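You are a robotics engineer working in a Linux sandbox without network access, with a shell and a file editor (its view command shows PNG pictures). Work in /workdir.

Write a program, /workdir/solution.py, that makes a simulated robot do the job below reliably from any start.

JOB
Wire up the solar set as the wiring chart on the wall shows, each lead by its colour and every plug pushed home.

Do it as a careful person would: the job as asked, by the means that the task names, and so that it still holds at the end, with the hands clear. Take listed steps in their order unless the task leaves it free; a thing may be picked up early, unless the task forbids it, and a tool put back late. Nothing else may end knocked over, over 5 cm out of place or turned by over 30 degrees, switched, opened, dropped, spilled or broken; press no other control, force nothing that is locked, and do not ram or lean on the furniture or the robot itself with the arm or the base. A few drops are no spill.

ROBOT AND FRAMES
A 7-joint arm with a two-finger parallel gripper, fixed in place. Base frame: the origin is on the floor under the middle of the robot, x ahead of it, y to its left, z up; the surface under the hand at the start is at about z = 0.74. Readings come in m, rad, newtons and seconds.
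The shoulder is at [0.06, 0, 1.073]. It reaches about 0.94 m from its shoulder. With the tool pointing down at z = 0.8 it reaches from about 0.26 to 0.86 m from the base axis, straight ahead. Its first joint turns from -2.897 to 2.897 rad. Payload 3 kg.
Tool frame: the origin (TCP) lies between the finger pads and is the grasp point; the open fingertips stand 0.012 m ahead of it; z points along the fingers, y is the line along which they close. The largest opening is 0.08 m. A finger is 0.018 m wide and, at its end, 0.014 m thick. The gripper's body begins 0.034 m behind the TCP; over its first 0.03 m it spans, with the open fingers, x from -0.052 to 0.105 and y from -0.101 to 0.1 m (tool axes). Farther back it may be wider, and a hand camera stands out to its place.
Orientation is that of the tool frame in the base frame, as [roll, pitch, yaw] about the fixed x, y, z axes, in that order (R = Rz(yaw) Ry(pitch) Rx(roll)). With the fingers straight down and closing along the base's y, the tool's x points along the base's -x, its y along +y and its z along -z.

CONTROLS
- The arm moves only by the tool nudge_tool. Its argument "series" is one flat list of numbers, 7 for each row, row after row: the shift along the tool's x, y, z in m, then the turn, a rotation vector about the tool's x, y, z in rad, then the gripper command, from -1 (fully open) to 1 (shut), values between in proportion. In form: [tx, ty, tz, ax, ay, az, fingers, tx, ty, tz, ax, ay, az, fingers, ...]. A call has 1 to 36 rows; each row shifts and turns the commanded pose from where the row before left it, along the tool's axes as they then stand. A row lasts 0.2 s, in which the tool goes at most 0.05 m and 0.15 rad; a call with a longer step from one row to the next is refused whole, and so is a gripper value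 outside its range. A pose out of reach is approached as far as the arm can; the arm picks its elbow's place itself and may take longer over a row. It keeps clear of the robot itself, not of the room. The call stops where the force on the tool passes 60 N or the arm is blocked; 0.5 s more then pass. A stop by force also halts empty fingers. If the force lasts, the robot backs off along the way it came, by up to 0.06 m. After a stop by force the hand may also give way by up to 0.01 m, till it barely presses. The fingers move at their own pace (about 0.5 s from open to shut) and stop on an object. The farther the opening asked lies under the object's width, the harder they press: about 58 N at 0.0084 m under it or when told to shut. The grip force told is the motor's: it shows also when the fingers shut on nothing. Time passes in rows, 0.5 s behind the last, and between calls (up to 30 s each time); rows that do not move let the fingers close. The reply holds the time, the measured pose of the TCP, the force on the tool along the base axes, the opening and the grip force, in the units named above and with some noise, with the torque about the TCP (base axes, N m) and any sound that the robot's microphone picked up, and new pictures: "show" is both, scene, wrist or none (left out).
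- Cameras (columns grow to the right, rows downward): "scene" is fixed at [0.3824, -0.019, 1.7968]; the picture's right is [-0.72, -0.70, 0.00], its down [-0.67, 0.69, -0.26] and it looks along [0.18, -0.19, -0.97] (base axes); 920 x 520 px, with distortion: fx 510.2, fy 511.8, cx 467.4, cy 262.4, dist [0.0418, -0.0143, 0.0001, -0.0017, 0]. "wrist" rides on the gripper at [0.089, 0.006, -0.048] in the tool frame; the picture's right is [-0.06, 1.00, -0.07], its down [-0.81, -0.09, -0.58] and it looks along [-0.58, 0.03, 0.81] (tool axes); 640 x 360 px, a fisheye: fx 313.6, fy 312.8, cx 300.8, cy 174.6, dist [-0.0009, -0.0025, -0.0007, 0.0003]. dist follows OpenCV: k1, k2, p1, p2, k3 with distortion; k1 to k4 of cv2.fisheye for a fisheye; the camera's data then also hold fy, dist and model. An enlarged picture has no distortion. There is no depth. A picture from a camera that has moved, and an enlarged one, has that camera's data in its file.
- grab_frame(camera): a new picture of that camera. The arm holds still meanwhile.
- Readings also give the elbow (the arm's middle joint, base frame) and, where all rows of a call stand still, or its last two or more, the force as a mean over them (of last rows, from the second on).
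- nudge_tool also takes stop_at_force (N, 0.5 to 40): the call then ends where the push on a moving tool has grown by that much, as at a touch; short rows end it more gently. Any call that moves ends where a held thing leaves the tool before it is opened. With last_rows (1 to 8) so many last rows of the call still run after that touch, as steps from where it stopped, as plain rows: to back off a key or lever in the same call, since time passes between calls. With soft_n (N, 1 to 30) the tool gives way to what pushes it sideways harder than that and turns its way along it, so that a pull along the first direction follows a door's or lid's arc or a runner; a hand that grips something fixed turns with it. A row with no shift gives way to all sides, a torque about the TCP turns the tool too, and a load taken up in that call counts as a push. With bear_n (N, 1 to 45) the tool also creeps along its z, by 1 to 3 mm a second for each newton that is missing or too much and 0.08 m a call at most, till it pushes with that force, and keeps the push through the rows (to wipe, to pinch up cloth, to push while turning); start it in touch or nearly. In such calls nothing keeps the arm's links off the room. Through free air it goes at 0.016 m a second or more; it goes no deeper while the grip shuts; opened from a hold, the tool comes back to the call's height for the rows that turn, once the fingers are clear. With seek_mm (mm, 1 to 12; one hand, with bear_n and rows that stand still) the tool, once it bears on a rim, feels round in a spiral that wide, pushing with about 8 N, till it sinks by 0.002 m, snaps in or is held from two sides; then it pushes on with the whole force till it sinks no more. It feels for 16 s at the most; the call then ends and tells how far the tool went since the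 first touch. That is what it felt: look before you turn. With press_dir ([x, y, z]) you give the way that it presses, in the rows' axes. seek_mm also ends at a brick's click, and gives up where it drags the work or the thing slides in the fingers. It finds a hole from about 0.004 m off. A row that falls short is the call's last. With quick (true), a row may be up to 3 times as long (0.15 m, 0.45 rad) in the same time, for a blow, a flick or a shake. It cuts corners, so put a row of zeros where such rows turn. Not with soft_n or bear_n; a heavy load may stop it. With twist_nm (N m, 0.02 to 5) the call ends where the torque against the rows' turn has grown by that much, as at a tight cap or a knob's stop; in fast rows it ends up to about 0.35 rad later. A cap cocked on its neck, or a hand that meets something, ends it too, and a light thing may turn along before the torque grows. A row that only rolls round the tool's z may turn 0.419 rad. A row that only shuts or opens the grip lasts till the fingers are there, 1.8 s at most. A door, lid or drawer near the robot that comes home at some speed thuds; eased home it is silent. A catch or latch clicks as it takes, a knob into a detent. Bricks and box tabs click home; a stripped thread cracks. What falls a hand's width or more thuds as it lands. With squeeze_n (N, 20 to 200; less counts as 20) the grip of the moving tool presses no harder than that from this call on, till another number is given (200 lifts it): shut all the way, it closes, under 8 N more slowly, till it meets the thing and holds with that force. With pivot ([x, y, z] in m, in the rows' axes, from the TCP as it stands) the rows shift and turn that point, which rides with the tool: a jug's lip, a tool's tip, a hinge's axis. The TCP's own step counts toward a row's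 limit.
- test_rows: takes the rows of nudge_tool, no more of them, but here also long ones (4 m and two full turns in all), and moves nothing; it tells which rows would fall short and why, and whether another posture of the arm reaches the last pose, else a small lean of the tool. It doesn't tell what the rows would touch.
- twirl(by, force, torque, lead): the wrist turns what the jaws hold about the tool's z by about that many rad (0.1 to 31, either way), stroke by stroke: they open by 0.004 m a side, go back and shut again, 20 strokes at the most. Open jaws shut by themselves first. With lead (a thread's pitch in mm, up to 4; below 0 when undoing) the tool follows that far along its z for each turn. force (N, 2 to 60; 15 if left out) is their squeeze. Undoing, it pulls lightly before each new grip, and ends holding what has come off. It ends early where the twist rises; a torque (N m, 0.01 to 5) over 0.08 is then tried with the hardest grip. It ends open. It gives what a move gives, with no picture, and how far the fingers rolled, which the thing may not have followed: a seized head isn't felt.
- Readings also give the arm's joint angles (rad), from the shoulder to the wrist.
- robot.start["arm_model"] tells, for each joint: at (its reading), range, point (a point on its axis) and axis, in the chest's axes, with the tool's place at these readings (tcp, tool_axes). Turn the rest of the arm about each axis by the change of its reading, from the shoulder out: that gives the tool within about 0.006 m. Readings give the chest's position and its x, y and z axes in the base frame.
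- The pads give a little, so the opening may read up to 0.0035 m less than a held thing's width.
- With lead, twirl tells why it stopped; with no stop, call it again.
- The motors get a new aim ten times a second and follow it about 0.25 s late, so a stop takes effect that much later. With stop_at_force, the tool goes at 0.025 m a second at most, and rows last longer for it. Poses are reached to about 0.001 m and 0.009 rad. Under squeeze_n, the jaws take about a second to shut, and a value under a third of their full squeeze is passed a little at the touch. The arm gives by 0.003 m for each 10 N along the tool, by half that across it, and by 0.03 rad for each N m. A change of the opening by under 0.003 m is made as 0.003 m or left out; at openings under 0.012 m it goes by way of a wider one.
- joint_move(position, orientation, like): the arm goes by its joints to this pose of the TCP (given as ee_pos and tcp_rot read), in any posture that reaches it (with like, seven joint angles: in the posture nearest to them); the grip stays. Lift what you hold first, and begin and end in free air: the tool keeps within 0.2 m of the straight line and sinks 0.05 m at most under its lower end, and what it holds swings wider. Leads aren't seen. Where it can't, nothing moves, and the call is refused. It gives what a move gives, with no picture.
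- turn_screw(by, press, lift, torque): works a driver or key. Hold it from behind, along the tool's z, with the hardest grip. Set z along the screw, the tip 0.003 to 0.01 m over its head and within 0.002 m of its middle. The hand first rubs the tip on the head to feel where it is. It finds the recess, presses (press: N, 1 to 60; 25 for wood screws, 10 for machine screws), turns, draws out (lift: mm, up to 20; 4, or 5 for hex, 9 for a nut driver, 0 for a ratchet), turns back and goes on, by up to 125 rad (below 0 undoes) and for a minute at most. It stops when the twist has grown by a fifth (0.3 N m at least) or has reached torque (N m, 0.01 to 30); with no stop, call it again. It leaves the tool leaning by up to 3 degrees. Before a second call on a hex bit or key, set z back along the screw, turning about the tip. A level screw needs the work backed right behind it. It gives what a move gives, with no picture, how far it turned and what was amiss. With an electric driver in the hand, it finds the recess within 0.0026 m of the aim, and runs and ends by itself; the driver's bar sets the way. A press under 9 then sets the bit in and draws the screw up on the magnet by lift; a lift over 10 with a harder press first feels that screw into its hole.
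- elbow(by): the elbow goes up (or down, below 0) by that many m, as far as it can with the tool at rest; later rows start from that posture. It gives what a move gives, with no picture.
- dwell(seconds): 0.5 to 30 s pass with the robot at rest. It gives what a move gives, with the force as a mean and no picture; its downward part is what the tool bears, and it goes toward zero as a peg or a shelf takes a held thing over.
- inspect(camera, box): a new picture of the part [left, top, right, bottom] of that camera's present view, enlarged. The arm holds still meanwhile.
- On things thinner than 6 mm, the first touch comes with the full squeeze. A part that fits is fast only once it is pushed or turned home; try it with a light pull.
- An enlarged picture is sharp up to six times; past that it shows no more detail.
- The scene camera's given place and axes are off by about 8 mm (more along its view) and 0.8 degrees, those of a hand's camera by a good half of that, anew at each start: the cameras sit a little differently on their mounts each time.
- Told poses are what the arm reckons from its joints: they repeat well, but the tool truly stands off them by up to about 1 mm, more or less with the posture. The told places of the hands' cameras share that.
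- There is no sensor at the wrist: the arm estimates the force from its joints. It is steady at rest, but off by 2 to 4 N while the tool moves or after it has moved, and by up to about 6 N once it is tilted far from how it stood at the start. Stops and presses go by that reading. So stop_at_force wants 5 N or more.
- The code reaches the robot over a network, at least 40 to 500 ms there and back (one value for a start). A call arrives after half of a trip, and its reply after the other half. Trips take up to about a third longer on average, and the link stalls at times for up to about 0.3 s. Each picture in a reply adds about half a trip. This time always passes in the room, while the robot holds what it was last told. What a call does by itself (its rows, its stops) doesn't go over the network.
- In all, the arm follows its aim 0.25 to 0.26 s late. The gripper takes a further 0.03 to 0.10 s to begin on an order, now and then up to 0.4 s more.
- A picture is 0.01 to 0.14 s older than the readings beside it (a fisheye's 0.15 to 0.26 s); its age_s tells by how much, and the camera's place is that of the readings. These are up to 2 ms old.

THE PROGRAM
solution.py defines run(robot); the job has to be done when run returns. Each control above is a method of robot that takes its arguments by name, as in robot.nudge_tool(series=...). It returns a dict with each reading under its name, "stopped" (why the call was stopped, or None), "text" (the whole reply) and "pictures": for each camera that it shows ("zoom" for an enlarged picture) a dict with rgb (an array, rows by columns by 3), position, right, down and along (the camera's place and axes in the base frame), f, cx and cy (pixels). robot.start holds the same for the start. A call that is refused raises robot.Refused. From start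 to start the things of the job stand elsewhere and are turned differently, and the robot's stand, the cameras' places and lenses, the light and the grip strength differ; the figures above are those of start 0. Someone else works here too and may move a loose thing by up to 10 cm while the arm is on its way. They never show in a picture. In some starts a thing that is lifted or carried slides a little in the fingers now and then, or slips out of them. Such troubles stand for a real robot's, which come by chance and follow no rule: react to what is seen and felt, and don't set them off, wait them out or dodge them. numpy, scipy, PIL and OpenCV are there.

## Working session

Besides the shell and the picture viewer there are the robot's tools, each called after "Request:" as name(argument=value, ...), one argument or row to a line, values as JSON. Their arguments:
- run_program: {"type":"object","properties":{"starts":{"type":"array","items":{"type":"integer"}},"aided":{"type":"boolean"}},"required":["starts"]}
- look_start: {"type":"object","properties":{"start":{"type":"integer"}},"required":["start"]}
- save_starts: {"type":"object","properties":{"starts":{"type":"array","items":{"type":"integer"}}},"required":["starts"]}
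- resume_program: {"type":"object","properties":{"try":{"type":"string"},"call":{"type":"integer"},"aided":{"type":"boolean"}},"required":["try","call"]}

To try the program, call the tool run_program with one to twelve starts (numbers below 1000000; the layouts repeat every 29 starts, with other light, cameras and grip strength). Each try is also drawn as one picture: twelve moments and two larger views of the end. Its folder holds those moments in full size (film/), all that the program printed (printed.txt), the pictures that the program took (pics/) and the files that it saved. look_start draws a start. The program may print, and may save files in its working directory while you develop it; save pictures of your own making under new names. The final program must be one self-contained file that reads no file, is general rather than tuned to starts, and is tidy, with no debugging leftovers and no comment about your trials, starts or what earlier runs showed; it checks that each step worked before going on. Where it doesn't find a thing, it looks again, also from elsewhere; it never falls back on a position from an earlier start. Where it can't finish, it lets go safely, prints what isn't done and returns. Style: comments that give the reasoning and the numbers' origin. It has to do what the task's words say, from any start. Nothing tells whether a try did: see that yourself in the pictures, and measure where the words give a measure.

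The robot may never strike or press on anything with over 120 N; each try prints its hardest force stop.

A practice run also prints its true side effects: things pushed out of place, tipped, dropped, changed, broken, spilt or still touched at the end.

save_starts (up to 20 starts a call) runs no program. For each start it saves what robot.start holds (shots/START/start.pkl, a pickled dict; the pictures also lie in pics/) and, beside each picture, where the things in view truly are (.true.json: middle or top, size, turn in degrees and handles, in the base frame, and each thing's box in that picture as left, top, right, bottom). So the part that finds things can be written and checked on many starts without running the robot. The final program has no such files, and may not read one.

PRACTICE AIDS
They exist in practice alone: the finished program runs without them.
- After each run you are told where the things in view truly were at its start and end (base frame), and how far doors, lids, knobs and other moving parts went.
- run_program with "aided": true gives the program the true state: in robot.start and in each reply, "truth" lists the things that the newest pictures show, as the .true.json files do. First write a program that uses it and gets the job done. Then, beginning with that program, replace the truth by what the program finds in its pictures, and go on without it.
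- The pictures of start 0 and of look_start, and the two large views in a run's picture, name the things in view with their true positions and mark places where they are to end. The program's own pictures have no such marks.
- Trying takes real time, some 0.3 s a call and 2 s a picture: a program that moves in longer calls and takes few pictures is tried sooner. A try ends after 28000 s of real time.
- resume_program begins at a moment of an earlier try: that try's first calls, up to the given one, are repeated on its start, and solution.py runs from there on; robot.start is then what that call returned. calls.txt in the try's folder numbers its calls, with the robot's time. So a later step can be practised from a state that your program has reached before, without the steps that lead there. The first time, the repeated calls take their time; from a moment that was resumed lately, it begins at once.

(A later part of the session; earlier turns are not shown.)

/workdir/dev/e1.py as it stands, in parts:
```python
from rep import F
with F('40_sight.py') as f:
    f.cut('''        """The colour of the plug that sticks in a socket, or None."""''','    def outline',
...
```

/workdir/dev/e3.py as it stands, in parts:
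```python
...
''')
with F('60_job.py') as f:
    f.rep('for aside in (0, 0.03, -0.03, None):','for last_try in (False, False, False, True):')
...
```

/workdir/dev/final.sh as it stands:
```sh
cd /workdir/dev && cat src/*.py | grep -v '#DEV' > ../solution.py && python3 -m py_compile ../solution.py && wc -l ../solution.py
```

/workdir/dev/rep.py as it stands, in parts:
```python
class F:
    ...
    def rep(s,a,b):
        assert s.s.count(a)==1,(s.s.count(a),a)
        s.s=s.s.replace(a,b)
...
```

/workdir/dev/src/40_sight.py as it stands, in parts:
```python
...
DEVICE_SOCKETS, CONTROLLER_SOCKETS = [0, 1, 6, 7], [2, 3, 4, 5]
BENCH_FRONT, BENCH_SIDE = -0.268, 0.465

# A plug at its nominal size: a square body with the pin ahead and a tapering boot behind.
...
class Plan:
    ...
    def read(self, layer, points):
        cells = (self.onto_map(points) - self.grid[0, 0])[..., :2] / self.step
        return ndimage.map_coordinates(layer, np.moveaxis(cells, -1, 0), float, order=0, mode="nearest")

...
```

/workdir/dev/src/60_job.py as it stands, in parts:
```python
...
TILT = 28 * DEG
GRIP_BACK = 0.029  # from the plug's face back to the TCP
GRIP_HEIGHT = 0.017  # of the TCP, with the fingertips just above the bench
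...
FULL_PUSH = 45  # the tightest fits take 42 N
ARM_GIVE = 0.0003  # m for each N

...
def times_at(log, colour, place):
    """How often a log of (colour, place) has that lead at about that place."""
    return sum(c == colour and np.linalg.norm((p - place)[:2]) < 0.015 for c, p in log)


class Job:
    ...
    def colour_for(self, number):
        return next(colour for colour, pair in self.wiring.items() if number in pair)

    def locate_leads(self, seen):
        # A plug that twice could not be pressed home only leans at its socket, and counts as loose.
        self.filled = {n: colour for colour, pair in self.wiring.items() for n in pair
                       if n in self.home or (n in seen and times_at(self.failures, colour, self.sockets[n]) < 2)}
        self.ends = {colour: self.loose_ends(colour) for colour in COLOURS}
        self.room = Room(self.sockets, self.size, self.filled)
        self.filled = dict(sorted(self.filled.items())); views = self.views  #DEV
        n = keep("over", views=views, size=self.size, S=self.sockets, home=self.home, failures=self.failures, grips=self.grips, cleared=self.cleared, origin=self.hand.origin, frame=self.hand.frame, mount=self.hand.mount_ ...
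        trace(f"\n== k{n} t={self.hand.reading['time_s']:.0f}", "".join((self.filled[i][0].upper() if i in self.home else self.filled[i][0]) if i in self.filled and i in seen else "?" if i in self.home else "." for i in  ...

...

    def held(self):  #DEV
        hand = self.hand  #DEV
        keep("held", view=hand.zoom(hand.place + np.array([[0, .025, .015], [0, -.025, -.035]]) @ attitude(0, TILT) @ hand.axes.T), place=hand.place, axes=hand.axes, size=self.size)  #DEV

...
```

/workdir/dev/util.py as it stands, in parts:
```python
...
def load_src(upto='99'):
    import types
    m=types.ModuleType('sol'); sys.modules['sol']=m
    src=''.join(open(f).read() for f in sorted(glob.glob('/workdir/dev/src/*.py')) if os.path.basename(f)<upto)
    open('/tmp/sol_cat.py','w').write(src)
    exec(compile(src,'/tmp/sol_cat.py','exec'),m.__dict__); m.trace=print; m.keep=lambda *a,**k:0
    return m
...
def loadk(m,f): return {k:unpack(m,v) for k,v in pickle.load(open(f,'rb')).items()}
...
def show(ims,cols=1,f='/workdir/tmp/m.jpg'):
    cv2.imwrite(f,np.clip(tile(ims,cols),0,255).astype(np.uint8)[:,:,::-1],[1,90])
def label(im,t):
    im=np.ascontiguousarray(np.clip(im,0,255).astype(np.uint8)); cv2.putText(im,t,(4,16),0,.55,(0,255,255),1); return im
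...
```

Request:
run_program(
  starts=[280,607,624,639,636,623,603,609,615,617,605,600],
)

```text
start 280: the program ran to its end; ended at 1222 s after 716 calls; force stops 0; side effects: none; picture: runs/041_start280/film.png
truly, at the start (base frame, m): yellow lead middle [0.314, 0.447, 0.739]; yellow plug middle [0.303, 0.698, 0.743], turned -21.0 degrees; yellow plug middle [0.469, 0.379, 0.743], turned -35.0 degrees; red lead middle [0.568, 0.097, 0.723]; red plug middle [0.768, 0.086, 0.743], turned -40.0 degrees; red plug middle [0.522, 0.292, 0.744], turned -40.0 degrees; white lead middle [0.625, 0.149, 0.739]; white plug middle [0.616, 0.292, 0.743], turned -39.0 degrees; white plug middle [0.753, 0.1, 0.743], turned -60.0 degrees; green lead middle [0.357, 0.463, 0.739]; green plug middle [0.472, 0.456, 0.743], turned -38.0 degrees; green plug middle [0.351, 0.6, 0.743], turned -35.0 degrees
truly, at the end (base frame, m): yellow lead middle [0.371, 0.479, 0.75]; yellow plug middle [0.369, 0.665, 0.779], turned -47.0 degrees; yellow plug middle [0.551, 0.48, 0.779], turned -47.0 degrees; red lead middle [0.63, 0.211, 0.75]; red plug middle [0.824, 0.187, 0.779], turned -47.0 degrees; red plug middle [0.647, 0.376, 0.779], turned -47.0 degrees; white lead middle [0.465, 0.441, 0.762]; white plug middle [0.479, 0.555, 0.779], turned -47.0 degrees; white plug middle [0.583, 0.445, 0.779], turned -47.0 degrees; green lead middle [0.602, 0.295, 0.765]; green plug middle [0.719, 0.3, 0.779], turned -46.0 degrees; green plug middle [0.615, 0.411, 0.779], turned -47.0 degrees
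All eight plugs are home.

start 607: the program ran to its end; ended at 1208 s after 723 calls; force stops 0; side effects: none; picture: runs/041_start607/film.png
truly, at the start (base frame, m): 
truly, at the end (base frame, m): yellow lead middle [0.318, 0.406, 0.763]; yellow plug middle [0.303, 0.599, 0.789], turned -46.0 degrees; yellow plug middle [0.487, 0.41, 0.788], turned -45.0 degrees; red lead middle [0.574, 0.144, 0.764]; red plug middle [0.764, 0.127, 0.789], turned -45.0 degrees; red plug middle [0.58, 0.317, 0.789], turned -45.0 degrees; white lead middle [0.401, 0.377, 0.772]; white plug middle [0.411, 0.488, 0.79], turned -46.0 degrees; white plug middle [0.518, 0.379, 0.79], turned -45.0 degrees; green lead middle [0.543, 0.231, 0.771]; green plug middle [0.656, 0.238, 0.789], turned -45.0 degrees; green plug middle [0.549, 0.348, 0.789], turned -46.0 degrees
All eight plugs are home.

start 624: the program ran to its end; ended at 849 s after 511 calls; force stops 0; side effects: none; picture: runs/041_start624/film.png
truly, at the start (base frame, m): 
truly, at the end (base frame, m): yellow lead middle [0.062, 0.542, 0.76]; yellow plug middle [-0.068, 0.674, 0.786], turned -2.0 degrees; yellow plug middle [0.198, 0.664, 0.786], turned -2.0 degrees; red lead middle [0.441, 0.528, 0.76]; red plug middle [0.592, 0.651, 0.786], turned -2.0 degrees; red plug middle [0.326, 0.659, 0.786], turned -3.0 degrees; white lead middle [0.16, 0.579, 0.773]; white plug middle [0.087, 0.668, 0.786], turned -2.0 degrees; white plug middle [0.241, 0.662, 0.786], turned -2.0 degrees; green lead middle [0.359, 0.574, 0.772]; green plug middle [0.437, 0.657, 0.786], turned -2.0 degrees; green plug middle [0.283, 0.662, 0.786], turned -3.0 degrees
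All eight plugs are home.

start 639: the program ran to its end; ended at 919 s after 537 calls; force stops 0; side effects: none; picture: runs/041_start639/film.png
truly, at the start (base frame, m): yellow lead middle [0.025, 0.399, 0.745]; yellow plug middle [-0.16, 0.475, 0.75], turned 1.0 degrees; yellow plug middle [0.173, 0.545, 0.75], turned 30.0 degrees; red lead middle [0.387, 0.449, 0.746]; red plug middle [0.552, 0.568, 0.75], turned -1.0 degrees; red plug middle [0.228, 0.576, 0.75], turned -2.0 degrees; white lead middle [0.372, 0.408, 0.748]; white plug middle [0.291, 0.515, 0.75], turned 0.0 degrees; white plug middle [0.484, 0.464, 0.75], turned -18.0 degrees; green lead middle [-0.002, 0.472, 0.746]; green plug middle [0.125, 0.494, 0.75], turned -26.0 degrees; green plug middle [-0.079, 0.597, 0.75], turned -3.0 degrees
truly, at the end (base frame, m): yellow lead middle [0.017, 0.485, 0.756]; yellow plug middle [-0.115, 0.612, 0.784], turned 0.0 degrees; yellow plug middle [0.147, 0.619, 0.784], turned 2.0 degrees; red lead middle [0.408, 0.495, 0.757]; red plug middle [0.545, 0.627, 0.784], turned 1.0 degrees; red plug middle [0.283, 0.621, 0.784], turned 1.0 degrees; white lead middle [0.117, 0.531, 0.77]; white plug middle [0.04, 0.616, 0.784], turned 1.0 degrees; white plug middle [0.192, 0.619, 0.784], turned 1.0 degrees; green lead middle [0.315, 0.534, 0.77]; green plug middle [0.39, 0.624, 0.784], turned 2.0 degrees; green plug middle [0.238, 0.62, 0.784], turned 1.0 degrees
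All eight plugs are home.

start 636: the program ran to its end; ended at 944 s after 551 calls; force stops 0; side effects: none; picture: runs/041_start636/film.png
truly, at the start (base frame, m): yellow lead middle [0.266, 0.352, 0.753]; yellow plug middle [0.138, 0.528, 0.756], turned -7.0 degrees; yellow plug middle [0.444, 0.426, 0.756], turned -11.0 degrees; red lead middle [0.521, 0.048, 0.748]; red plug middle [0.709, -0.024, 0.756], turned -64.0 degrees; red plug middle [0.559, 0.237, 0.756], turned -46.0 degrees; white lead middle [0.499, 0.222, 0.753]; white plug middle [0.536, 0.34, 0.756], turned -66.0 degrees; white plug middle [0.613, 0.172, 0.756], turned -66.0 degrees; green lead middle [0.331, 0.355, 0.754]; green plug middle [0.405, 0.234, 0.756], turned -118.0 degrees; green plug middle [0.413, 0.433, 0.756], turned -104.0 degrees; valve middle [0.696, -0.242, 0.761], turned -69.0 degrees; pump head middle [0.627, -0.323, 0.773], turned 1.0 degrees; furred valve middle [0.795, -0.24, 0.761], turned -83.0 degrees
truly, at the end (base frame, m): yellow lead middle [0.308, 0.407, 0.764]; yellow plug middle [0.302, 0.599, 0.789], turned -46.0 degrees; yellow plug middle [0.487, 0.409, 0.788], turned -45.0 degrees; red lead middle [0.572, 0.145, 0.764]; red plug middle [0.765, 0.128, 0.789], turned -46.0 degrees; red plug middle [0.579, 0.316, 0.789], turned -45.0 degrees; white lead middle [0.406, 0.37, 0.783]; white plug middle [0.411, 0.489, 0.789], turned -46.0 degrees; white plug middle [0.518, 0.378, 0.79], turned -44.0 degrees; green lead middle [0.54, 0.233, 0.776]; green plug middle [0.655, 0.238, 0.789], turned -45.0 degrees; green plug middle [0.548, 0.348, 0.79], turned -46.0 degrees
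All eight plugs are home.

start 623: the program ran to its end; ended at 797 s after 490 calls; force stops 0; side effects: none; picture: runs/041_start623/film.png
truly, at the start (base frame, m): yellow lead middle [0.298, 0.401, 0.745]; yellow plug middle [0.207, 0.607, 0.749], turned -14.0 degrees; yellow plug middle [0.479, 0.413, 0.748], turned -12.0 degrees; red lead middle [0.568, 0.224, 0.746]; red plug middle [0.744, 0.223, 0.748], turned -22.0 degrees; red plug middle [0.532, 0.42, 0.748], turned -43.0 degrees; white lead middle [0.593, 0.214, 0.745]; white plug middle [0.57, 0.358, 0.748], turned -19.0 degrees; white plug middle [0.71, 0.191, 0.748], turned -41.0 degrees; green lead middle [0.242, 0.501, 0.745]; green plug middle [0.372, 0.484, 0.748], turned -70.0 degrees; green plug middle [0.271, 0.566, 0.748], turned -103.0 degrees; valve middle [0.754, -0.126, 0.754], turned -87.0 degrees
truly, at the end (base frame, m): yellow lead middle [0.279, 0.474, 0.755]; yellow plug middle [0.253, 0.659, 0.779], turned -39.0 degrees; yellow plug middle [0.461, 0.489, 0.779], turned -38.0 degrees; red lead middle [0.578, 0.235, 0.758]; red plug middle [0.767, 0.245, 0.779], turned -38.0 degrees; red plug middle [0.557, 0.411, 0.779], turned -39.0 degrees; white lead middle [0.377, 0.446, 0.767]; white plug middle [0.373, 0.56, 0.78], turned -38.0 degrees; white plug middle [0.492, 0.463, 0.779], turned -39.0 degrees; green lead middle [0.534, 0.321, 0.769]; green plug middle [0.645, 0.341, 0.78], turned -39.0 degrees; green plug middle [0.525, 0.438, 0.779], turned -39.0 degrees
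All eight plugs are home.

start 603: the program ran to its end; ended at 966 s after 575 calls; force stops 0; side effects: none; picture: runs/041_start603/film.png
truly, at the start (base frame, m): yellow lead middle [0.313, 0.452, 0.745]; yellow plug middle [0.245, 0.603, 0.749], turned -82.0 degrees; yellow plug middle [0.529, 0.464, 0.749], turned -35.0 degrees; red lead middle [0.611, 0.094, 0.744]; red plug middle [0.816, 0.032, 0.749], turned -64.0 degrees; red plug middle [0.607, 0.297, 0.749], turned -37.0 degrees; white lead middle [0.723, 0.119, 0.745]; white plug middle [0.631, 0.23, 0.749], turned 5.0 degrees; white plug middle [0.837, 0.161, 0.749], turned -10.0 degrees; green lead middle [0.438, 0.522, 0.745]; green plug middle [0.562, 0.549, 0.749], turned -18.0 degrees; green plug middle [0.354, 0.642, 0.749], turned 5.0 degrees; camping cup middle [-0.068, 0.568, 0.78], turned -10.0 degrees; camping cup middle [-0.023, 0.656, 0.78], turned -85.0 degrees; camping cup middle [0.113, 0.722, 0.78], turned -91.0 degrees; cup cone middle [-0.144, 0.63, 0.776], turned -30.0 degrees
truly, at the end (base frame, m): yellow lead middle [0.373, 0.454, 0.756]; yellow plug middle [0.36, 0.651, 0.781], turned -44.0 degrees; yellow plug middle [0.549, 0.465, 0.781], turned -44.0 degrees; red lead middle [0.624, 0.24, 0.756]; red plug middle [0.831, 0.19, 0.781], turned -47.0 degrees; red plug middle [0.642, 0.375, 0.781], turned -45.0 degrees; white lead middle [0.461, 0.434, 0.765]; white plug middle [0.47, 0.542, 0.781], turned -45.0 degrees; white plug middle [0.58, 0.435, 0.782], turned -44.0 degrees; green lead middle [0.601, 0.293, 0.771]; green plug middle [0.721, 0.298, 0.782], turned -44.0 degrees; green plug middle [0.611, 0.405, 0.783], turned -45.0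 degrees
All eight plugs are home.

start 609: the program ran to its end; ended at 1202 s after 670 calls; force stops 0; side effects: none; picture: runs/041_start609/film.png
truly, at the start (base frame, m): yellow lead middle [0.426, 0.012, 0.742]; yellow plug middle [0.475, 0.199, 0.746], turned -97.0 degrees; yellow plug middle [0.581, -0.084, 0.746], turned -50.0 degrees; red lead middle [0.482, -0.334, 0.742]; red plug middle [0.512, -0.544, 0.746], turned -130.0 degrees; red plug middle [0.668, -0.255, 0.746], turned -113.0 degrees; white lead middle [0.545, -0.457, 0.742]; white plug middle [0.579, -0.343, 0.746], turned -75.0 degrees; white plug middle [0.636, -0.484, 0.746], turned -17.0 degrees; green lead middle [0.47, 0.001, 0.742]; green plug middle [0.53, -0.014, 0.746], turned -13.0 degrees; green plug middle [0.529, 0.12, 0.746], turned -40.0 degrees
truly, at the end (base frame, m): yellow lead middle [0.52, -0.024, 0.754]; yellow plug middle [0.601, 0.176, 0.778], turned -83.0 degrees; yellow plug middle [0.63, -0.088, 0.778], turned -82.0 degrees; red lead middle [0.533, -0.369, 0.752]; red plug middle [0.675, -0.48, 0.778], turned -83.0 degrees; red plug middle [0.644, -0.216, 0.778], turned -84.0 degrees; white lead middle [0.541, -0.055, 0.759]; white plug middle [0.618, 0.022, 0.778], turned -83.0 degrees; white plug middle [0.635, -0.13, 0.779], turned -84.0 degrees; green lead middle [0.565, -0.251, 0.764]; green plug middle [0.658, -0.326, 0.778], turned -83.0 degrees; green plug middle [0.64, -0.173, 0.779], turned -83.0 degrees
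All eight plugs are home.

start 615: the program ran to its end; ended at 1058 s after 627 calls; force stops 0; side effects: none; picture: runs/041_start615/film.png
truly, at the start (base frame, m): yellow lead middle [0.4, 0.327, 0.739]; yellow plug middle [0.315, 0.492, 0.743], turned -43.0 degrees; yellow plug middle [0.629, 0.332, 0.743], turned -44.0 degrees; red lead middle [0.74, 0.086, 0.739]; red plug middle [0.911, 0.033, 0.743], turned 0.0 degrees; red plug middle [0.684, 0.316, 0.743], turned -29.0 degrees; white lead middle [0.697, 0.162, 0.74]; white plug middle [0.732, 0.272, 0.743], turned -83.0 degrees; white plug middle [0.813, 0.071, 0.743], turned -98.0 degrees; green lead middle [0.446, 0.375, 0.74]; green plug middle [0.565, 0.414, 0.743], turned -30.0 degrees; green plug middle [0.434, 0.468, 0.743], turned -51.0 degrees
truly, at the end (base frame, m): yellow lead middle [0.434, 0.401, 0.75]; yellow plug middle [0.423, 0.589, 0.774], turned -44.0 degrees; yellow plug middle [0.614, 0.402, 0.775], turned -44.0 degrees; red lead middle [0.75, 0.122, 0.754]; red plug middle [0.897, 0.131, 0.775], turned 135.0 degrees; red plug middle [0.704, 0.316, 0.775], turned -43.0 degrees; white lead middle [0.531, 0.364, 0.761]; white plug middle [0.533, 0.48, 0.775], turned -44.0 degrees; white plug middle [0.644, 0.373, 0.775], turned -44.0 degrees; green lead middle [0.668, 0.232, 0.761]; green plug middle [0.786, 0.238, 0.775], turned -44.0 degrees; green plug middle [0.673, 0.344, 0.775], turned -45.0 degrees
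All eight plugs are home.

start 617: the program ran to its end; ended at 899 s after 538 calls; force stops 0; side effects: none; picture: runs/041_start617/film.png
truly, at the start (base frame, m): yellow lead middle [0.422, 0.358, 0.739]; yellow plug middle [0.281, 0.571, 0.743], turned 11.0 degrees; yellow plug middle [0.606, 0.364, 0.743], turned -22.0 degrees; red lead middle [0.698, 0.128, 0.739]; red plug middle [0.896, 0.141, 0.743], turned -50.0 degrees; red plug middle [0.669, 0.287, 0.743], turned -55.0 degrees; white lead middle [0.734, 0.097, 0.741]; white plug middle [0.67, 0.209, 0.743], turned 11.0 degrees; white plug middle [0.84, 0.149, 0.743], turned -16.0 degrees; green lead middle [0.406, 0.466, 0.739]; green plug middle [0.532, 0.405, 0.743], turned -79.0 degrees; green plug middle [0.407, 0.609, 0.743], turned -35.0 degrees; camping cup middle [0.021, 0.573, 0.776], turned -69.0 degrees
truly, at the end (base frame, m): yellow lead middle [0.446, 0.464, 0.75]; yellow plug middle [0.439, 0.652, 0.775], turned -45.0 degrees; yellow plug middle [0.626, 0.463, 0.775], turned -44.0 degrees; red lead middle [0.723, 0.19, 0.75]; red plug middle [0.904, 0.184, 0.775], turned -46.0 degrees; red plug middle [0.717, 0.372, 0.775], turned -45.0 degrees; white lead middle [0.538, 0.431, 0.762]; white plug middle [0.548, 0.541, 0.776], turned -45.0 degrees; white plug middle [0.656, 0.433, 0.775], turned -44.0 degrees; green lead middle [0.68, 0.287, 0.762]; green plug middle [0.795, 0.294, 0.775], turned -45.0 degrees; green plug middle [0.686, 0.402, 0.776], turned -45.0 degrees
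All eight plugs are home.

start 605: the program ran to its end; ended at 1120 s after 743 calls; force stops 0; side effects: none; picture: runs/041_start605/film.png
truly, at the start (base frame, m): yellow lead middle [0.263, 0.581, 0.741]; yellow plug middle [0.028, 0.731, 0.745], turned 47.0 degrees; yellow plug middle [0.53, 0.578, 0.745], turned -43.0 degrees; red lead middle [0.537, 0.111, 0.741]; red plug middle [0.744, 0.11, 0.745], turned -29.0 degrees; red plug middle [0.429, 0.31, 0.745], turned -37.0 degrees; white lead middle [0.539, 0.132, 0.741]; white plug middle [0.52, 0.231, 0.745], turned -54.0 degrees; white plug middle [0.664, 0.158, 0.745], turned -27.0 degrees; green lead middle [0.276, 0.319, 0.741]; green plug middle [0.413, 0.317, 0.745], turned -49.0 degrees; green plug middle [0.264, 0.422, 0.745], turned -72.0 degrees
truly, at the end (base frame, m): yellow lead middle [0.258, 0.466, 0.754]; yellow plug middle [0.263, 0.644, 0.78], turned -42.0 degrees; yellow plug middle [0.461, 0.473, 0.779], turned -41.0 degrees; red lead middle [0.574, 0.196, 0.752]; red plug middle [0.759, 0.208, 0.78], turned -41.0 degrees; red plug middle [0.564, 0.382, 0.779], turned -42.0 degrees; white lead middle [0.374, 0.434, 0.764]; white plug middle [0.381, 0.543, 0.78], turned -42.0 degrees; white plug middle [0.495, 0.443, 0.78], turned -41.0 degrees; green lead middle [0.531, 0.294, 0.764]; green plug middle [0.644, 0.311, 0.78], turned -41.0 degrees; green plug middle [0.529, 0.412, 0.78], turned -42.0 degrees
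All eight plugs are home.

start 600: the program ran to its end; ended at 831 s after 503 calls; force stops 0; side effects: none; picture: runs/041_start600/film.png
truly, at the start (base frame, m): yellow lead middle [0.278, 0.306, 0.727]; yellow plug middle [0.3, 0.515, 0.737], turned -63.0 degrees; yellow plug middle [0.437, 0.248, 0.737], turned -37.0 degrees; red lead middle [0.555, 0.02, 0.733]; red plug middle [0.755, -0.002, 0.737], turned -40.0 degrees; red plug middle [0.488, 0.225, 0.737], turned -35.0 degrees; white lead middle [0.57, 0.079, 0.733]; white plug middle [0.664, 0.128, 0.737], turned -93.0 degrees; white plug middle [0.658, 0.026, 0.737], turned -85.0 degrees; green lead middle [0.333, 0.354, 0.733]; green plug middle [0.431, 0.281, 0.737], turned -69.0 degrees; green plug middle [0.375, 0.491, 0.737], turned -53.0 degrees
truly, at the end (base frame, m): yellow lead middle [0.362, 0.392, 0.744]; yellow plug middle [0.364, 0.585, 0.769], turned -49.0 degrees; yellow plug middle [0.538, 0.382, 0.769], turned -49.0 degrees; red lead middle [0.608, 0.11, 0.744]; red plug middle [0.796, 0.086, 0.768], turned -49.0 degrees; red plug middle [0.62, 0.287, 0.768], turned -49.0 degrees; white lead middle [0.452, 0.352, 0.751]; white plug middle [0.464, 0.467, 0.769], turned -49.0 degrees; white plug middle [0.565, 0.351, 0.769], turned -49.0 degrees; green lead middle [0.578, 0.205, 0.755]; green plug middle [0.694, 0.203, 0.769], turned -49.0 degrees; green plug middle [0.593, 0.319, 0.768], turned -49.0 degrees
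All eight plugs are home.
```

```bash
cd /workdir/dev; python3 summ.py 041 | cut -c1-330; grep -H "^frame change" ../runs/041*/trace.txt | sed 's/.*start//; s/\/trace.txt:frame change//' | cut -c1-38 | paste - - -; ls ../runs/041_start615/film
```

```text
280 t=1221 YWYWGRGR [0, 0, 0, 3, -1, 0, -1, 1] 
       Cg1 y2'22 Ty11 y0'34 Cw1 r5'18 Tr11 Tr1h r7!50<k34 e plug did not go home> r7!51<k38 e plug did not go home> Tr1 r7'22 Cw1 g6'21 Tg1 g4'17 w1'18 Tw25(STOP k64) Tw1 w3'20
600 t=830 YWYWGRGR [-1, 2, -1, 3, -1, -1, -2, -1] 
       y0'35 Cg3 y2~~'30 r5'32 Tr1 r7'22 Cw1 g6'33 Tg9 g4'35 w1'30 Tw9 w3'31
603 t=965 YWYWGRGR [0, 1, 0, 3, -1, 0, -1, -1] 
       Tg13 y2'25 Ty17 y0'31 r5'26 Tr9 r7'42 Cg3 Cw17 Cw1 g6'31 g4'45 w1'37(OOR) Tw31(STOP k53) Tw7(STOP k55) w3'36
605 t=1119 YWYWGRGR [1, 5, 1, 4, 1, 1, -1, 0] 
       Tr11<k15 ingers missed the cord> Tr9 r5'11 Tr21 r7'14 Cw1 g6'9 g4'8 Ty13 Ty7<k68 ingers missed the cord> Ty11 y2'12 Ty3 Ty3 y0'8 w1'7 Tw9<k97 ingers missed the cord> Tw13 w3'9
607 t=1207 YWYWGRGR [0, 2, 2, 3, 0, 1, 0, 0] 
       r5'19 Tr7 r7'21 y0'21 Ty7 y2'22(OOR) Cw5 w1!47<k34 e plug did not go home> w1!47<k38 e plug did not go home> Tw1 w1'38 Tw13 w3'20 g6'22 Tg1h Tg0h Tg17 Tg1h(STOP k64)<k64 ingers missed the cord> Tg1 g4'21
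609 t=1202 YWYWGRGR [0, 4, 1, 3, 0, 1, 0, 0] 
       y2'25 Ty1 y0'21 r7'17 Tr9 r5'18 Cg1 Cw1 g6'22 Tg1 g4'12 w1'18 Tw9 Tw1 Tw3 Tw1<k56  along as the tool got> Tw9 Tw9 Tw11 Tw1h w3'24
615 t=1057 YWYWGRGR [1, 1, 1, 3, 2, 1, 0, 0] 
       Tw5 y0'21 y2'25 r5'30 Tr21 Tr1 Tr1h<k32 came down on something> Tr1h<k36 came down on something> Tr13<k40 ingers missed the cord> r7'27 Cg7 Cw1 g6'20 Tg1 g4'20 w1'18 Tw15 w3'23
617 t=898 YWYWGRGR [0, 2, 0, 4, 0, 0, -1, 0] 
       r7'18 r5'22 y0'23 Cg1 y2'30 Cw1 Cg1 g6'23 Tg1 g4'17 w1(OOR)[AS setback 0.0114 None]<k44 e plug did not go home>(OOR) w1'34 Tw9 w3'22
623 t=796 YWYWGRGR [-1, 3, 0, 4, 0, 1, 0, -1] 
       r7'8 r5'8 y0'9 y2'7 Cg1 Cw1 Cw1 Tg1 g6'9 Tg11 g4'8 w1'16 Tw7 w3'4
624 t=848 YWYWGRGR [1, 2, 2, 4, -1, 1, 0, 0] 
       Tg3(OOR) y0'7 y2'5 Cw1 r5'8 Tr21 r7'8 Cg1 Cw1 w1'8 Tw9 w3'9 g6'9 Tg9 g4'9
636 t=944 YWYWGRGR [1, 3, 3, 4, -1, 2, 0, -2] 
       r5'5 Tr7 r7'7 y0'7 Ty5 y2'8(OOR) Cw5 w1!46<k34 e plug did not go home> w1'9 Tw11 w3'17(OOR) g6'7 Tg1h(STOP k53)<k53 s now the measured one> Tg9 g4'9
639 t=918 YWYWGRGR [0, 5, 3, 6, 2, 3, 1, 1] 
       r7'8 Cw1 r5'9 Cg1 y2'11 Ty11 Ty1 y0'9 Cw1 Cg1 w1'20(OOR) Tw9 w3'17 g6'11 Tg9 g4'12
280 [-0.0105 -0.0011 -0.0038] 1.448469	600 [ 0.0097 -0.0024 -0.0096] -0.97980	603 [ 0.0079 -0.01    0.0014] -2.44694
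605 [-0.0122  0.0043 -0.0025] 0.521816	607 [-0.0126  0.0053  0.0105] -0.60915	609 [-0.0024  0.0002 -0.0007] 0.500517
615 [ 0.0122  0.0015 -0.0039] -1.88723	617 [ 0.0097 -0.0078 -0.0043] -0.18341	623 [ 0.0058 -0.003   0.0043] 0.268381
624 [0.0042 0.0026 0.0064] -2.08134264	636 [-0.0043  0.0053  0.0098] -0.61717	639 [-0.0122  0.006   0.0036] 1.408264
00_0s.png
01_41s.png
02_74s.png
03_119s.png
04_171s.png
05_242s.png
06_341s.png
07_477s.png
08_658s.png
09_770s.png
10_910s.png
11_1058s.png
```

View /workdir/runs/041_start615/film.png

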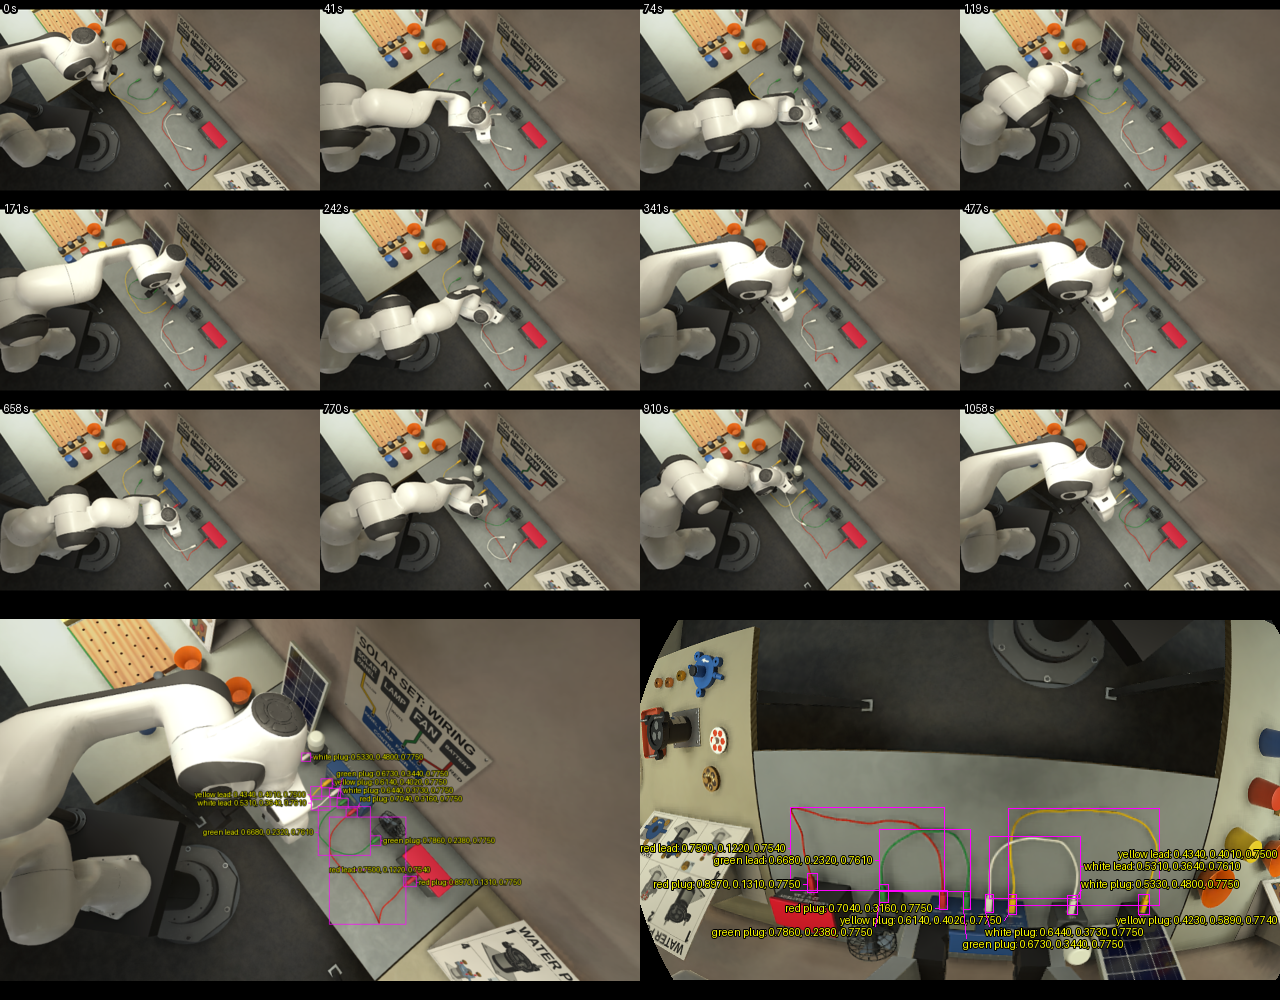

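```bash
cd /workdir/dev; for r in 280 607 636; do echo "#### $r"; grep -A8 -E "== k(34|38) " ../runs/041_start$r/trace.txt | grep -v '^$' | cut -c1-300; done; cat > t22.py <<'EOF'
from util import *
m=load_src(); ims=[]
for a in sys.argv[1:]:
    r,n=a.split(':'); f=glob.glob(f'../runs/{r}/k{int(n):03d}_*.pkl')[0]; k=loadk(m,f); im=k['view'].rgb
    ims.append(label(cv2.resize(im,None,fx=360/im.shape[0],fy=360/im.shape[0]),a+f[-10:]))
show(ims,4)
EOF
python3 t22.py 041_start280:{35,36,39,40} 041_start607:{35,36,39,40} 041_start636:{35,36,39,40}
```

```text
#### 280
== k34 t=466 Y.Y..R.. out [-1, 0, 1] g(-76,297,-9,0.17) g(-104,127,1,0.14) r(-114,-292,17,0.14) w(-100,-149,-7,0.13) w(-128,-341,-11,0.18)
plug_in red [-0.1147 -0.2922] 17 -> 7
  close [(array([-0.1,  1. ]), -5, 0.06)]
  grip [-5.  -0.6 -1. ] open -1.5 roll 0 [-0.024, 0.824, 0.253, 1.833, 0.784, 0.248, -1.587]
    push stuck 50 [ 0.8 -0.4  1. ] -9.8:0/1 -8.1:0/1 -6.1:2/2 -5.0:4/1 -4.5:5/2 -4.0:11/4 -4.0:12/3 -3.9:11/0 -3.3:18/3 -3.3:17/0 -3.3:23/2 -2.8:29/2 -2.6:32/2 -2.0:35/4 -1.9:36/2 -1.0:38/0 -1.0:43/1 0.6:45/1 0.6:45/2 0.6:44/1 0.8:50/2
  SETBACK the plug did not go home [-0.1094 -0.3013  0.0816] [ 0.3668 -0.4852  0.7   ] 0.0125
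== k38 t=557 Y.Y..R.. out [-1, 0, 0] g(-76,297,-9,0.17) g(-103,127,1,0.14) r(-94,-303,17,0.12) w(-100,-149,-7,0.12) w(-133,-339,-10,0.19)
plug_in red [-0.0943 -0.3032] 17 -> 7
  close [(array([-0.,  1.]), -5, 0.06)]
  grip [-1.   0.5 -0.9] open -1.1 roll 0 [0.007, 0.873, 0.227, 1.737, 0.73, 0.279, -1.529]
    push stuck 51 [1.6 0.1 1.2] -9.7:1/2 -8.2:0/1 -6.3:3/2 -5.3:6/4 -5.0:7/3 -4.6:8/2 -4.3:8/1 -3.6:13/2 -3.1:16/2 -2.4:20/3 -2.4:21/1 -2.1:25/2 -1.9:29/2 -1.1:35/3 -1.1:35/2 -1.0:38/1 1.4:39/0 1.6:44/2 1.6:51/3 1.6:50/1 1.6:50/1
  SETBACK the plug did not go home [-0.1095 -0.2998  0.0804] [-0.0077  0.2827  1.5   ] 0.0125
== k42 t=650 Y.Y..R.. out [-2, 0, 1] g(-76,297,-10,0.17) g(-103,127,2,0.14) r(-97,-302,15,0.13) w(-100,-149,-7,0.12) w(-135,-338,-10,0.19)
tug red end [-0.098 -0.303] index 1 spot [-0.103 -0.303] goal [-0.11 -0.22] [16. 16. 10. 19.] avoid [] height 0.08
#### 607
== k34 t=443 Y.Y..R.R out [-1, 0, 1, 0] g(-52,134,-54,0.14) g(-198,0,-65,0.09) w(-97,117,33,0.06) w(-87,-171,-40,0.07)
plug_in white [-0.0977  0.1171] 33 -> 1
  close [(array([-0.3, -0.3]), 1, 0.05)]
  grip [ 0.8  1.1 -2.3] open -0.3 roll 0 [0.934, 0.504, -0.012, 2.283, 1.997, 0.236, -2.402]
    push stuck 47 [1.2 1.2 2. ] -9.7:0/0 -7.3:-1/0 -6.0:1/2 -5.6:4/2 -4.6:8/2 -4.5:14/2 -4.3:18/1 -3.8:23/2 -3.6:26/1 -3.3:31/2 -3.3:34/0 0.5:32/2 0.6:39/1 0.6:42/1 1.0:47/1 1.2:46/1 1.2:46/1
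  SETBACK the plug did not go home [-0.1404  0.1465  0.08  ] [0.0669 0.3543 0.8   ] 0.0122
test_rows: would fall short: row 2 (row 2: joint 5, 6 at its end (1 is at the shoulder); short by 0.008 m and 0.0 rad; another posture of the arm reaches the last pose) [1.663, 0.602, -0.543, 2.279, 2.587, 0.131, -2.084]
== k38 t=533 Y.Y..R.R out [0, 1, 1, 0] g(-52,134,-54,0.13) g(-202,-2,-67,0.09) w(-130,147,-4,0.07) w(-97,-60,-22,0.06)
plug_in white [-0.1303  0.147 ] -4 -> 1
  close [(array([-0.1, -0.3]), 0, 0.04)]
  grip [-1.  -0.6 -1.8] open -1.1 roll 0 [-0.246, 0.827, 0.972, 2.454, -2.21, 0.634, 1.84]
    push stuck 47 [ 2.7 -0.   3.3] -10.1:0/1 -8.5:0/2 -7.2:2/3 -6.5:5/3 -6.2:5/1 -4.9:9/2 -4.5:12/0 -3.9:16/1 -3.8:22/0 -3.3:28/1 -2.9:31/1 -2.1:37/2 1.2:32/2 1.3:38/1 1.4:44/2 2.3:47/0 2.3:47/0 2.7:47/0
  SETBACK the plug did not go home [-0.1401  0.1447  0.081 ] [0.9869 0.2934 1.4   ] 0.0118
== k42 t=623 Y.Y..R.R out [0, 1, 1, 0] g(-51,134,-53,0.13) g(-203,-2,-67,0.09) w(-128,146,-5,0.07) w(-95,-50,-15,0.06)
tug white end [-0.128  0.148] index 1 spot [-0.133  0.148] goal [-0.11  0.14] [-5. -5. 10. 40.] avoid [] height 0.08
#### 636
== k34 t=445 Y.Y..R.R out [0, 1, 1, -2] g(-50,134,-56,0.14) g(-196,3,-67,0.10) w(-81,117,32,0.08) w(-83,-168,-37,0.07)
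plug_in white [-0.0811  0.117 ] 32 -> 1
  close [(array([-1. , -0.7]), 1, 0.05)]
  grip [-0.7 -1.8 -1. ] open -0.7 roll 0 [0.829, 0.531, 0.093, 2.234, 1.92, 0.173, -2.346]
    push stuck 46 [0.3 0.5 0.1] -10.1:0/0 -8.3:0/0 -6.6:1/1 -4.8:3/1 -4.6:8/1 -3.9:11/2 -3.5:16/0 -2.9:19/0 -2.5:22/1 -1.4:26/1 -1.3:31/0 0.2:33/0 0.3:40/0 0.3:46/2 0.3:46/2 0.3:45/0
  SETBACK the plug did not go home [-0.1394  0.1466  0.08  ] [ 3.0183  2.0832 -1.    ] 0.0121
test_rows: would fall short: row 2 (row 2: joint 5, 6 at its end (1 is at the shoulder); short by 0.017 m and 0.0 rad; another posture of the arm reaches the last pose) [1.681, 0.613, -0.557, 2.278, 2.571, 0.14, -2.053]
== k38 t=536 Y.Y..R.R out [1, 1, 2, -1] g(-50,133,-54,0.14) g(-201,0,-68,0.10) w(-124,147,-2,0.08) w(-85,-43,-10,0.09)
plug_in white [-0.1242  0.1473] -2 -> 1
  close [(array([-0.4,  0.2]), 0, 0.04)]
  grip [ 0.4  1.  -0.9] open -1.0 roll 0 [-0.218, 0.822, 0.949, 2.426, -2.21, 0.602, 1.833]
    push snap 9 [1.3 0.4 0.6] -10.1:0/0 -7.9:0/0 -6.3:1/0 -4.7:3/1 -3.4:6/0 -2.5:9/0 0.1:8/0 1.3:9/0
== k42 t=601 YWY..R.R out [1, 2, 2, 1, -2] g(-50,133,-54,0.13) g(-201,0,-68,0.10) w(-87,-36,-23,0.07)
tug white end [-0.088 -0.037] index 11 spot [-0.137 -0.013] goal [-0.14 -0.04] [-35. -35.  10. -35.] avoid [] height 0.08
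  tug grip [-0.1385 -0.0106  0.0148] 0.0037 4.1
```

View /workdir/tmp/m.jpg

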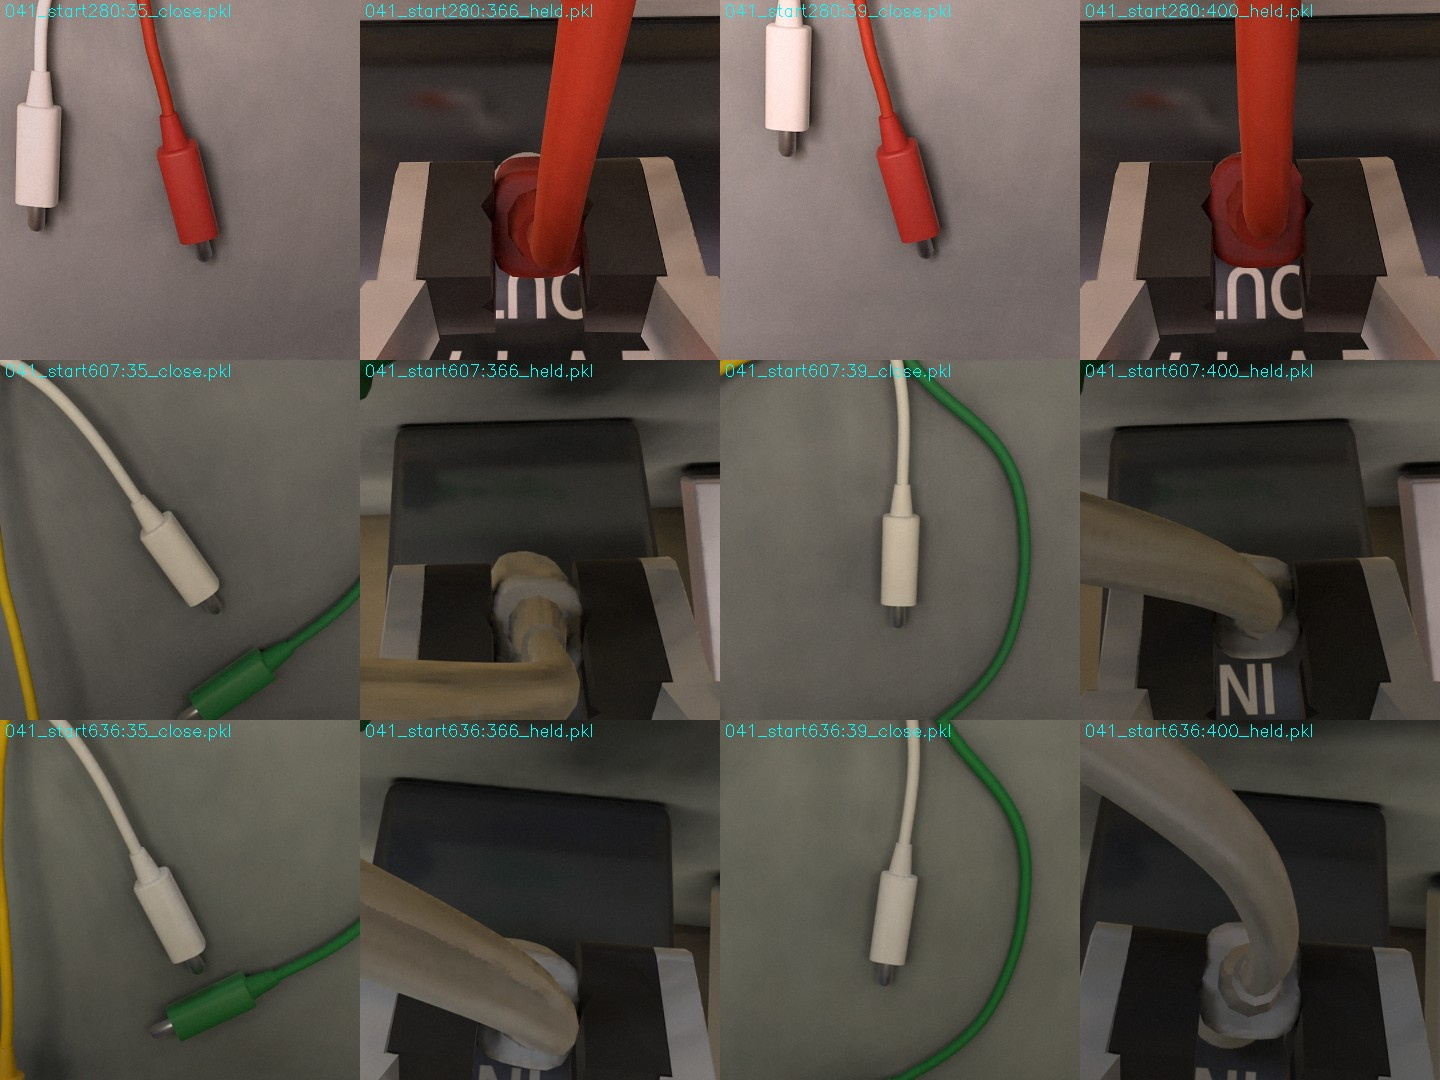

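```bash
cd /workdir/dev; cat > e.py <<'EOF'
from rep import F
with F('60_job.py') as f:
    f.rep('''

    def held(self):  #DEV''','''
    #DEV
    def held(self):  #DEV''')
    f.rep('''        self.filled = {n: colour for colour, pair in self.wiring.items() for n in pair
                       if n in self.home or (n in seen and times_at(self.failures, colour, self.sockets[n]) < 2)}
''','''        self.filled = {n: self.colour_for(n) for n in sorted(self.home | seen)
                       if n in self.home or times_at(self.failures, self.colour_for(n), self.sockets[n]) < 2}
''')
    f.rep('''self.filled = dict(sorted(self.filled.items())); views''','''views''')
    f.rep('''ARM_GIVE = 0.0003  # m for each N''','''ARM_GIVE = 0.0003  # the arm gives by 3 mm for each 10 N''')
    f.rep('''GRIP_BACK = 0.029  # from the plug's face back to the TCP''','''GRIP_BACK = 0.029  # from the plug's face back to the TCP, so that the fingertips end short of the device''')
with F('40_sight.py') as f:
    f.rep('''BENCH_FRONT, BENCH_SIDE = -0.268, 0.465
''','''BENCH_FRONT, BENCH_SIDE = -0.268, 0.465  # the x of the bench top's front edge, and its half width
''')
EOF
python3 e.py; cp -r src src_v6; sh final.sh; python3 lint.py; awk 'length > 120 {print FNR": "$0}' ../solution.py; grep -n -i -E "trace|keep\(|pickle|#DEV|trial|start [0-9]|earlier run|debug|truth|open\(" ../solution.py; python3 - <<'EOF'
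import re
s=open('/workdir/solution.py').read()
print([s[:m.start()].count('\n') for m in re.finditer(r'\n\n\n +\S|\n\n\n\n| +\n',s)])
EOF
sed -n 1,30p ../solution.py; tail -75 ../solution.py
```

```text
1378 ../solution.py
unused def run
undefined set()
478:CORD_STEP = 0.005  # between the points of a traced cord
987:        # The traced line cuts loops short, but each lead is at least 0.2 m longer than its sockets are apart.
[]
"""Wires up the solar set as the chart on the wall shows.

The scene camera finds the bench roughly. The wrist camera then surveys the eight sockets, which
also calibrates it, and reads the chart. From there on the program repeats one cycle: map the
bench from above, do the one most useful step, take the hand clear. A step either plugs an end in,
or first draws it out to where it can be taken. A plug counts as home once it has been heard to
snap in, and for as long as it is seen in its socket.

Lengths are in metres and forces in newtons. Poses are pairs of place and axes in the bench frame:
x points into the sockets from the plane of their faces, y to the left from the controller's
middle, and z up from the bench top.
"""
import itertools
from collections import Counter
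from contextlib import contextmanager, suppress
from dataclasses import dataclass
from functools import partial

import cv2
import numpy as np
from scipy import ndimage
from scipy.optimize import least_squares
from scipy.sparse import csgraph
from scipy.spatial import cKDTree
from scipy.spatial.transform import Rotation

AHEAD, LEFT, UP = np.eye(3)
DEG = np.pi / 180



    def loosened(self, before):
        """The socket whose plug has come out the farthest since an earlier map."""
        def drawn(number):
            plug = self.colour_for(number), self.sockets[number]
            return self.plan.sticks_out(*plug) - (before.sticks_out(*plug) if number in self.filled else 0)

        return max(self.home, key=drawn)

    def vanished(self, colour):
        """Whether neither of a lead's plugs is to be seen."""
        return not self.anchors(colour) and all(end.heading is None for end in self.ends[colour])

    def take_stock(self, after_failure):
        """Looks the bench over and gives the next step, or None when all is done or nothing helps."""
        before, popped = self.plan, "pop" in self.hand.heard
        if after_failure:
            self.overlook(-0.15)
        self.side_plan = self.plan if after_failure else None
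        unseen = set(self.home)
        for aside in (0, 0.15, -0.15):  # what is missed from one place is looked for from others
            seen = self.overlook(aside)
            unseen -= seen
            if popped and self.home and not unseen:  # a plug was pulled loose, but still hangs in its socket
                self.home.remove(self.loosened(before))
                popped = False
            self.locate_leads(seen)
            if unseen:
                continue
            if len(self.home) == len(self.sockets):
                return None
            # Only the devices really hide a plug.
            missed = [colour for colour, ends in self.ends.items() if len(self.open_sockets(colour))
                      > sum(end.heading is not None or end.place[0] > -0.03 for end in ends)]
            if not missed and (step := self.next_step()):
                return step
            last = self.grips and self.grips[-1][0]
            if not aside and last in missed and self.vanished(last):
                self.shed()  # a lead that is gone from the bench may hang on the hand
        self.home -= unseen
        self.locate_leads(seen)
        return self.next_step() or self.next_step(tidy=False) or self.next_step(tidy=False, choosy=False)

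    def work(self):
        hand = self.hand
        if not self.find_bench(self.views_from_afar(), WORK_HEIGHT):
            raise Setback("the solar set was not found")
        self.find_bench(self.views_from_above(), 0)  # a slanting view from afar may be 0.1 m off
        self.sockets, self.size = survey(hand)
        self.wiring = read_chart(hand)
        failed = False
        while (step := self.take_stock(failed)) and len(self.grips) < 90:  # six times the grips that the job takes
            colour, place, action = step
            self.grips.append((colour, place))
            hand.heard, failed = "", False
            try:
                action()
            except Setback:
                failed = True
                self.failures.append((colour, place))
                self.let_go()
            self.rise()


def run(robot):
    job = Job(Hand(robot))
    try:
        job.work()
    except (Setback, robot.Refused) as trouble:
        print(f"Had to stop: {trouble}.")
        with suppress(Setback, robot.Refused):
            job.let_go()
            job.rise()
    missing = [name for number, name in enumerate(SOCKET_NAMES) if number not in job.home]
    print(f"Not done: no plug is home in {', '.join(missing)}." if missing else "All eight plugs are home.")
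```

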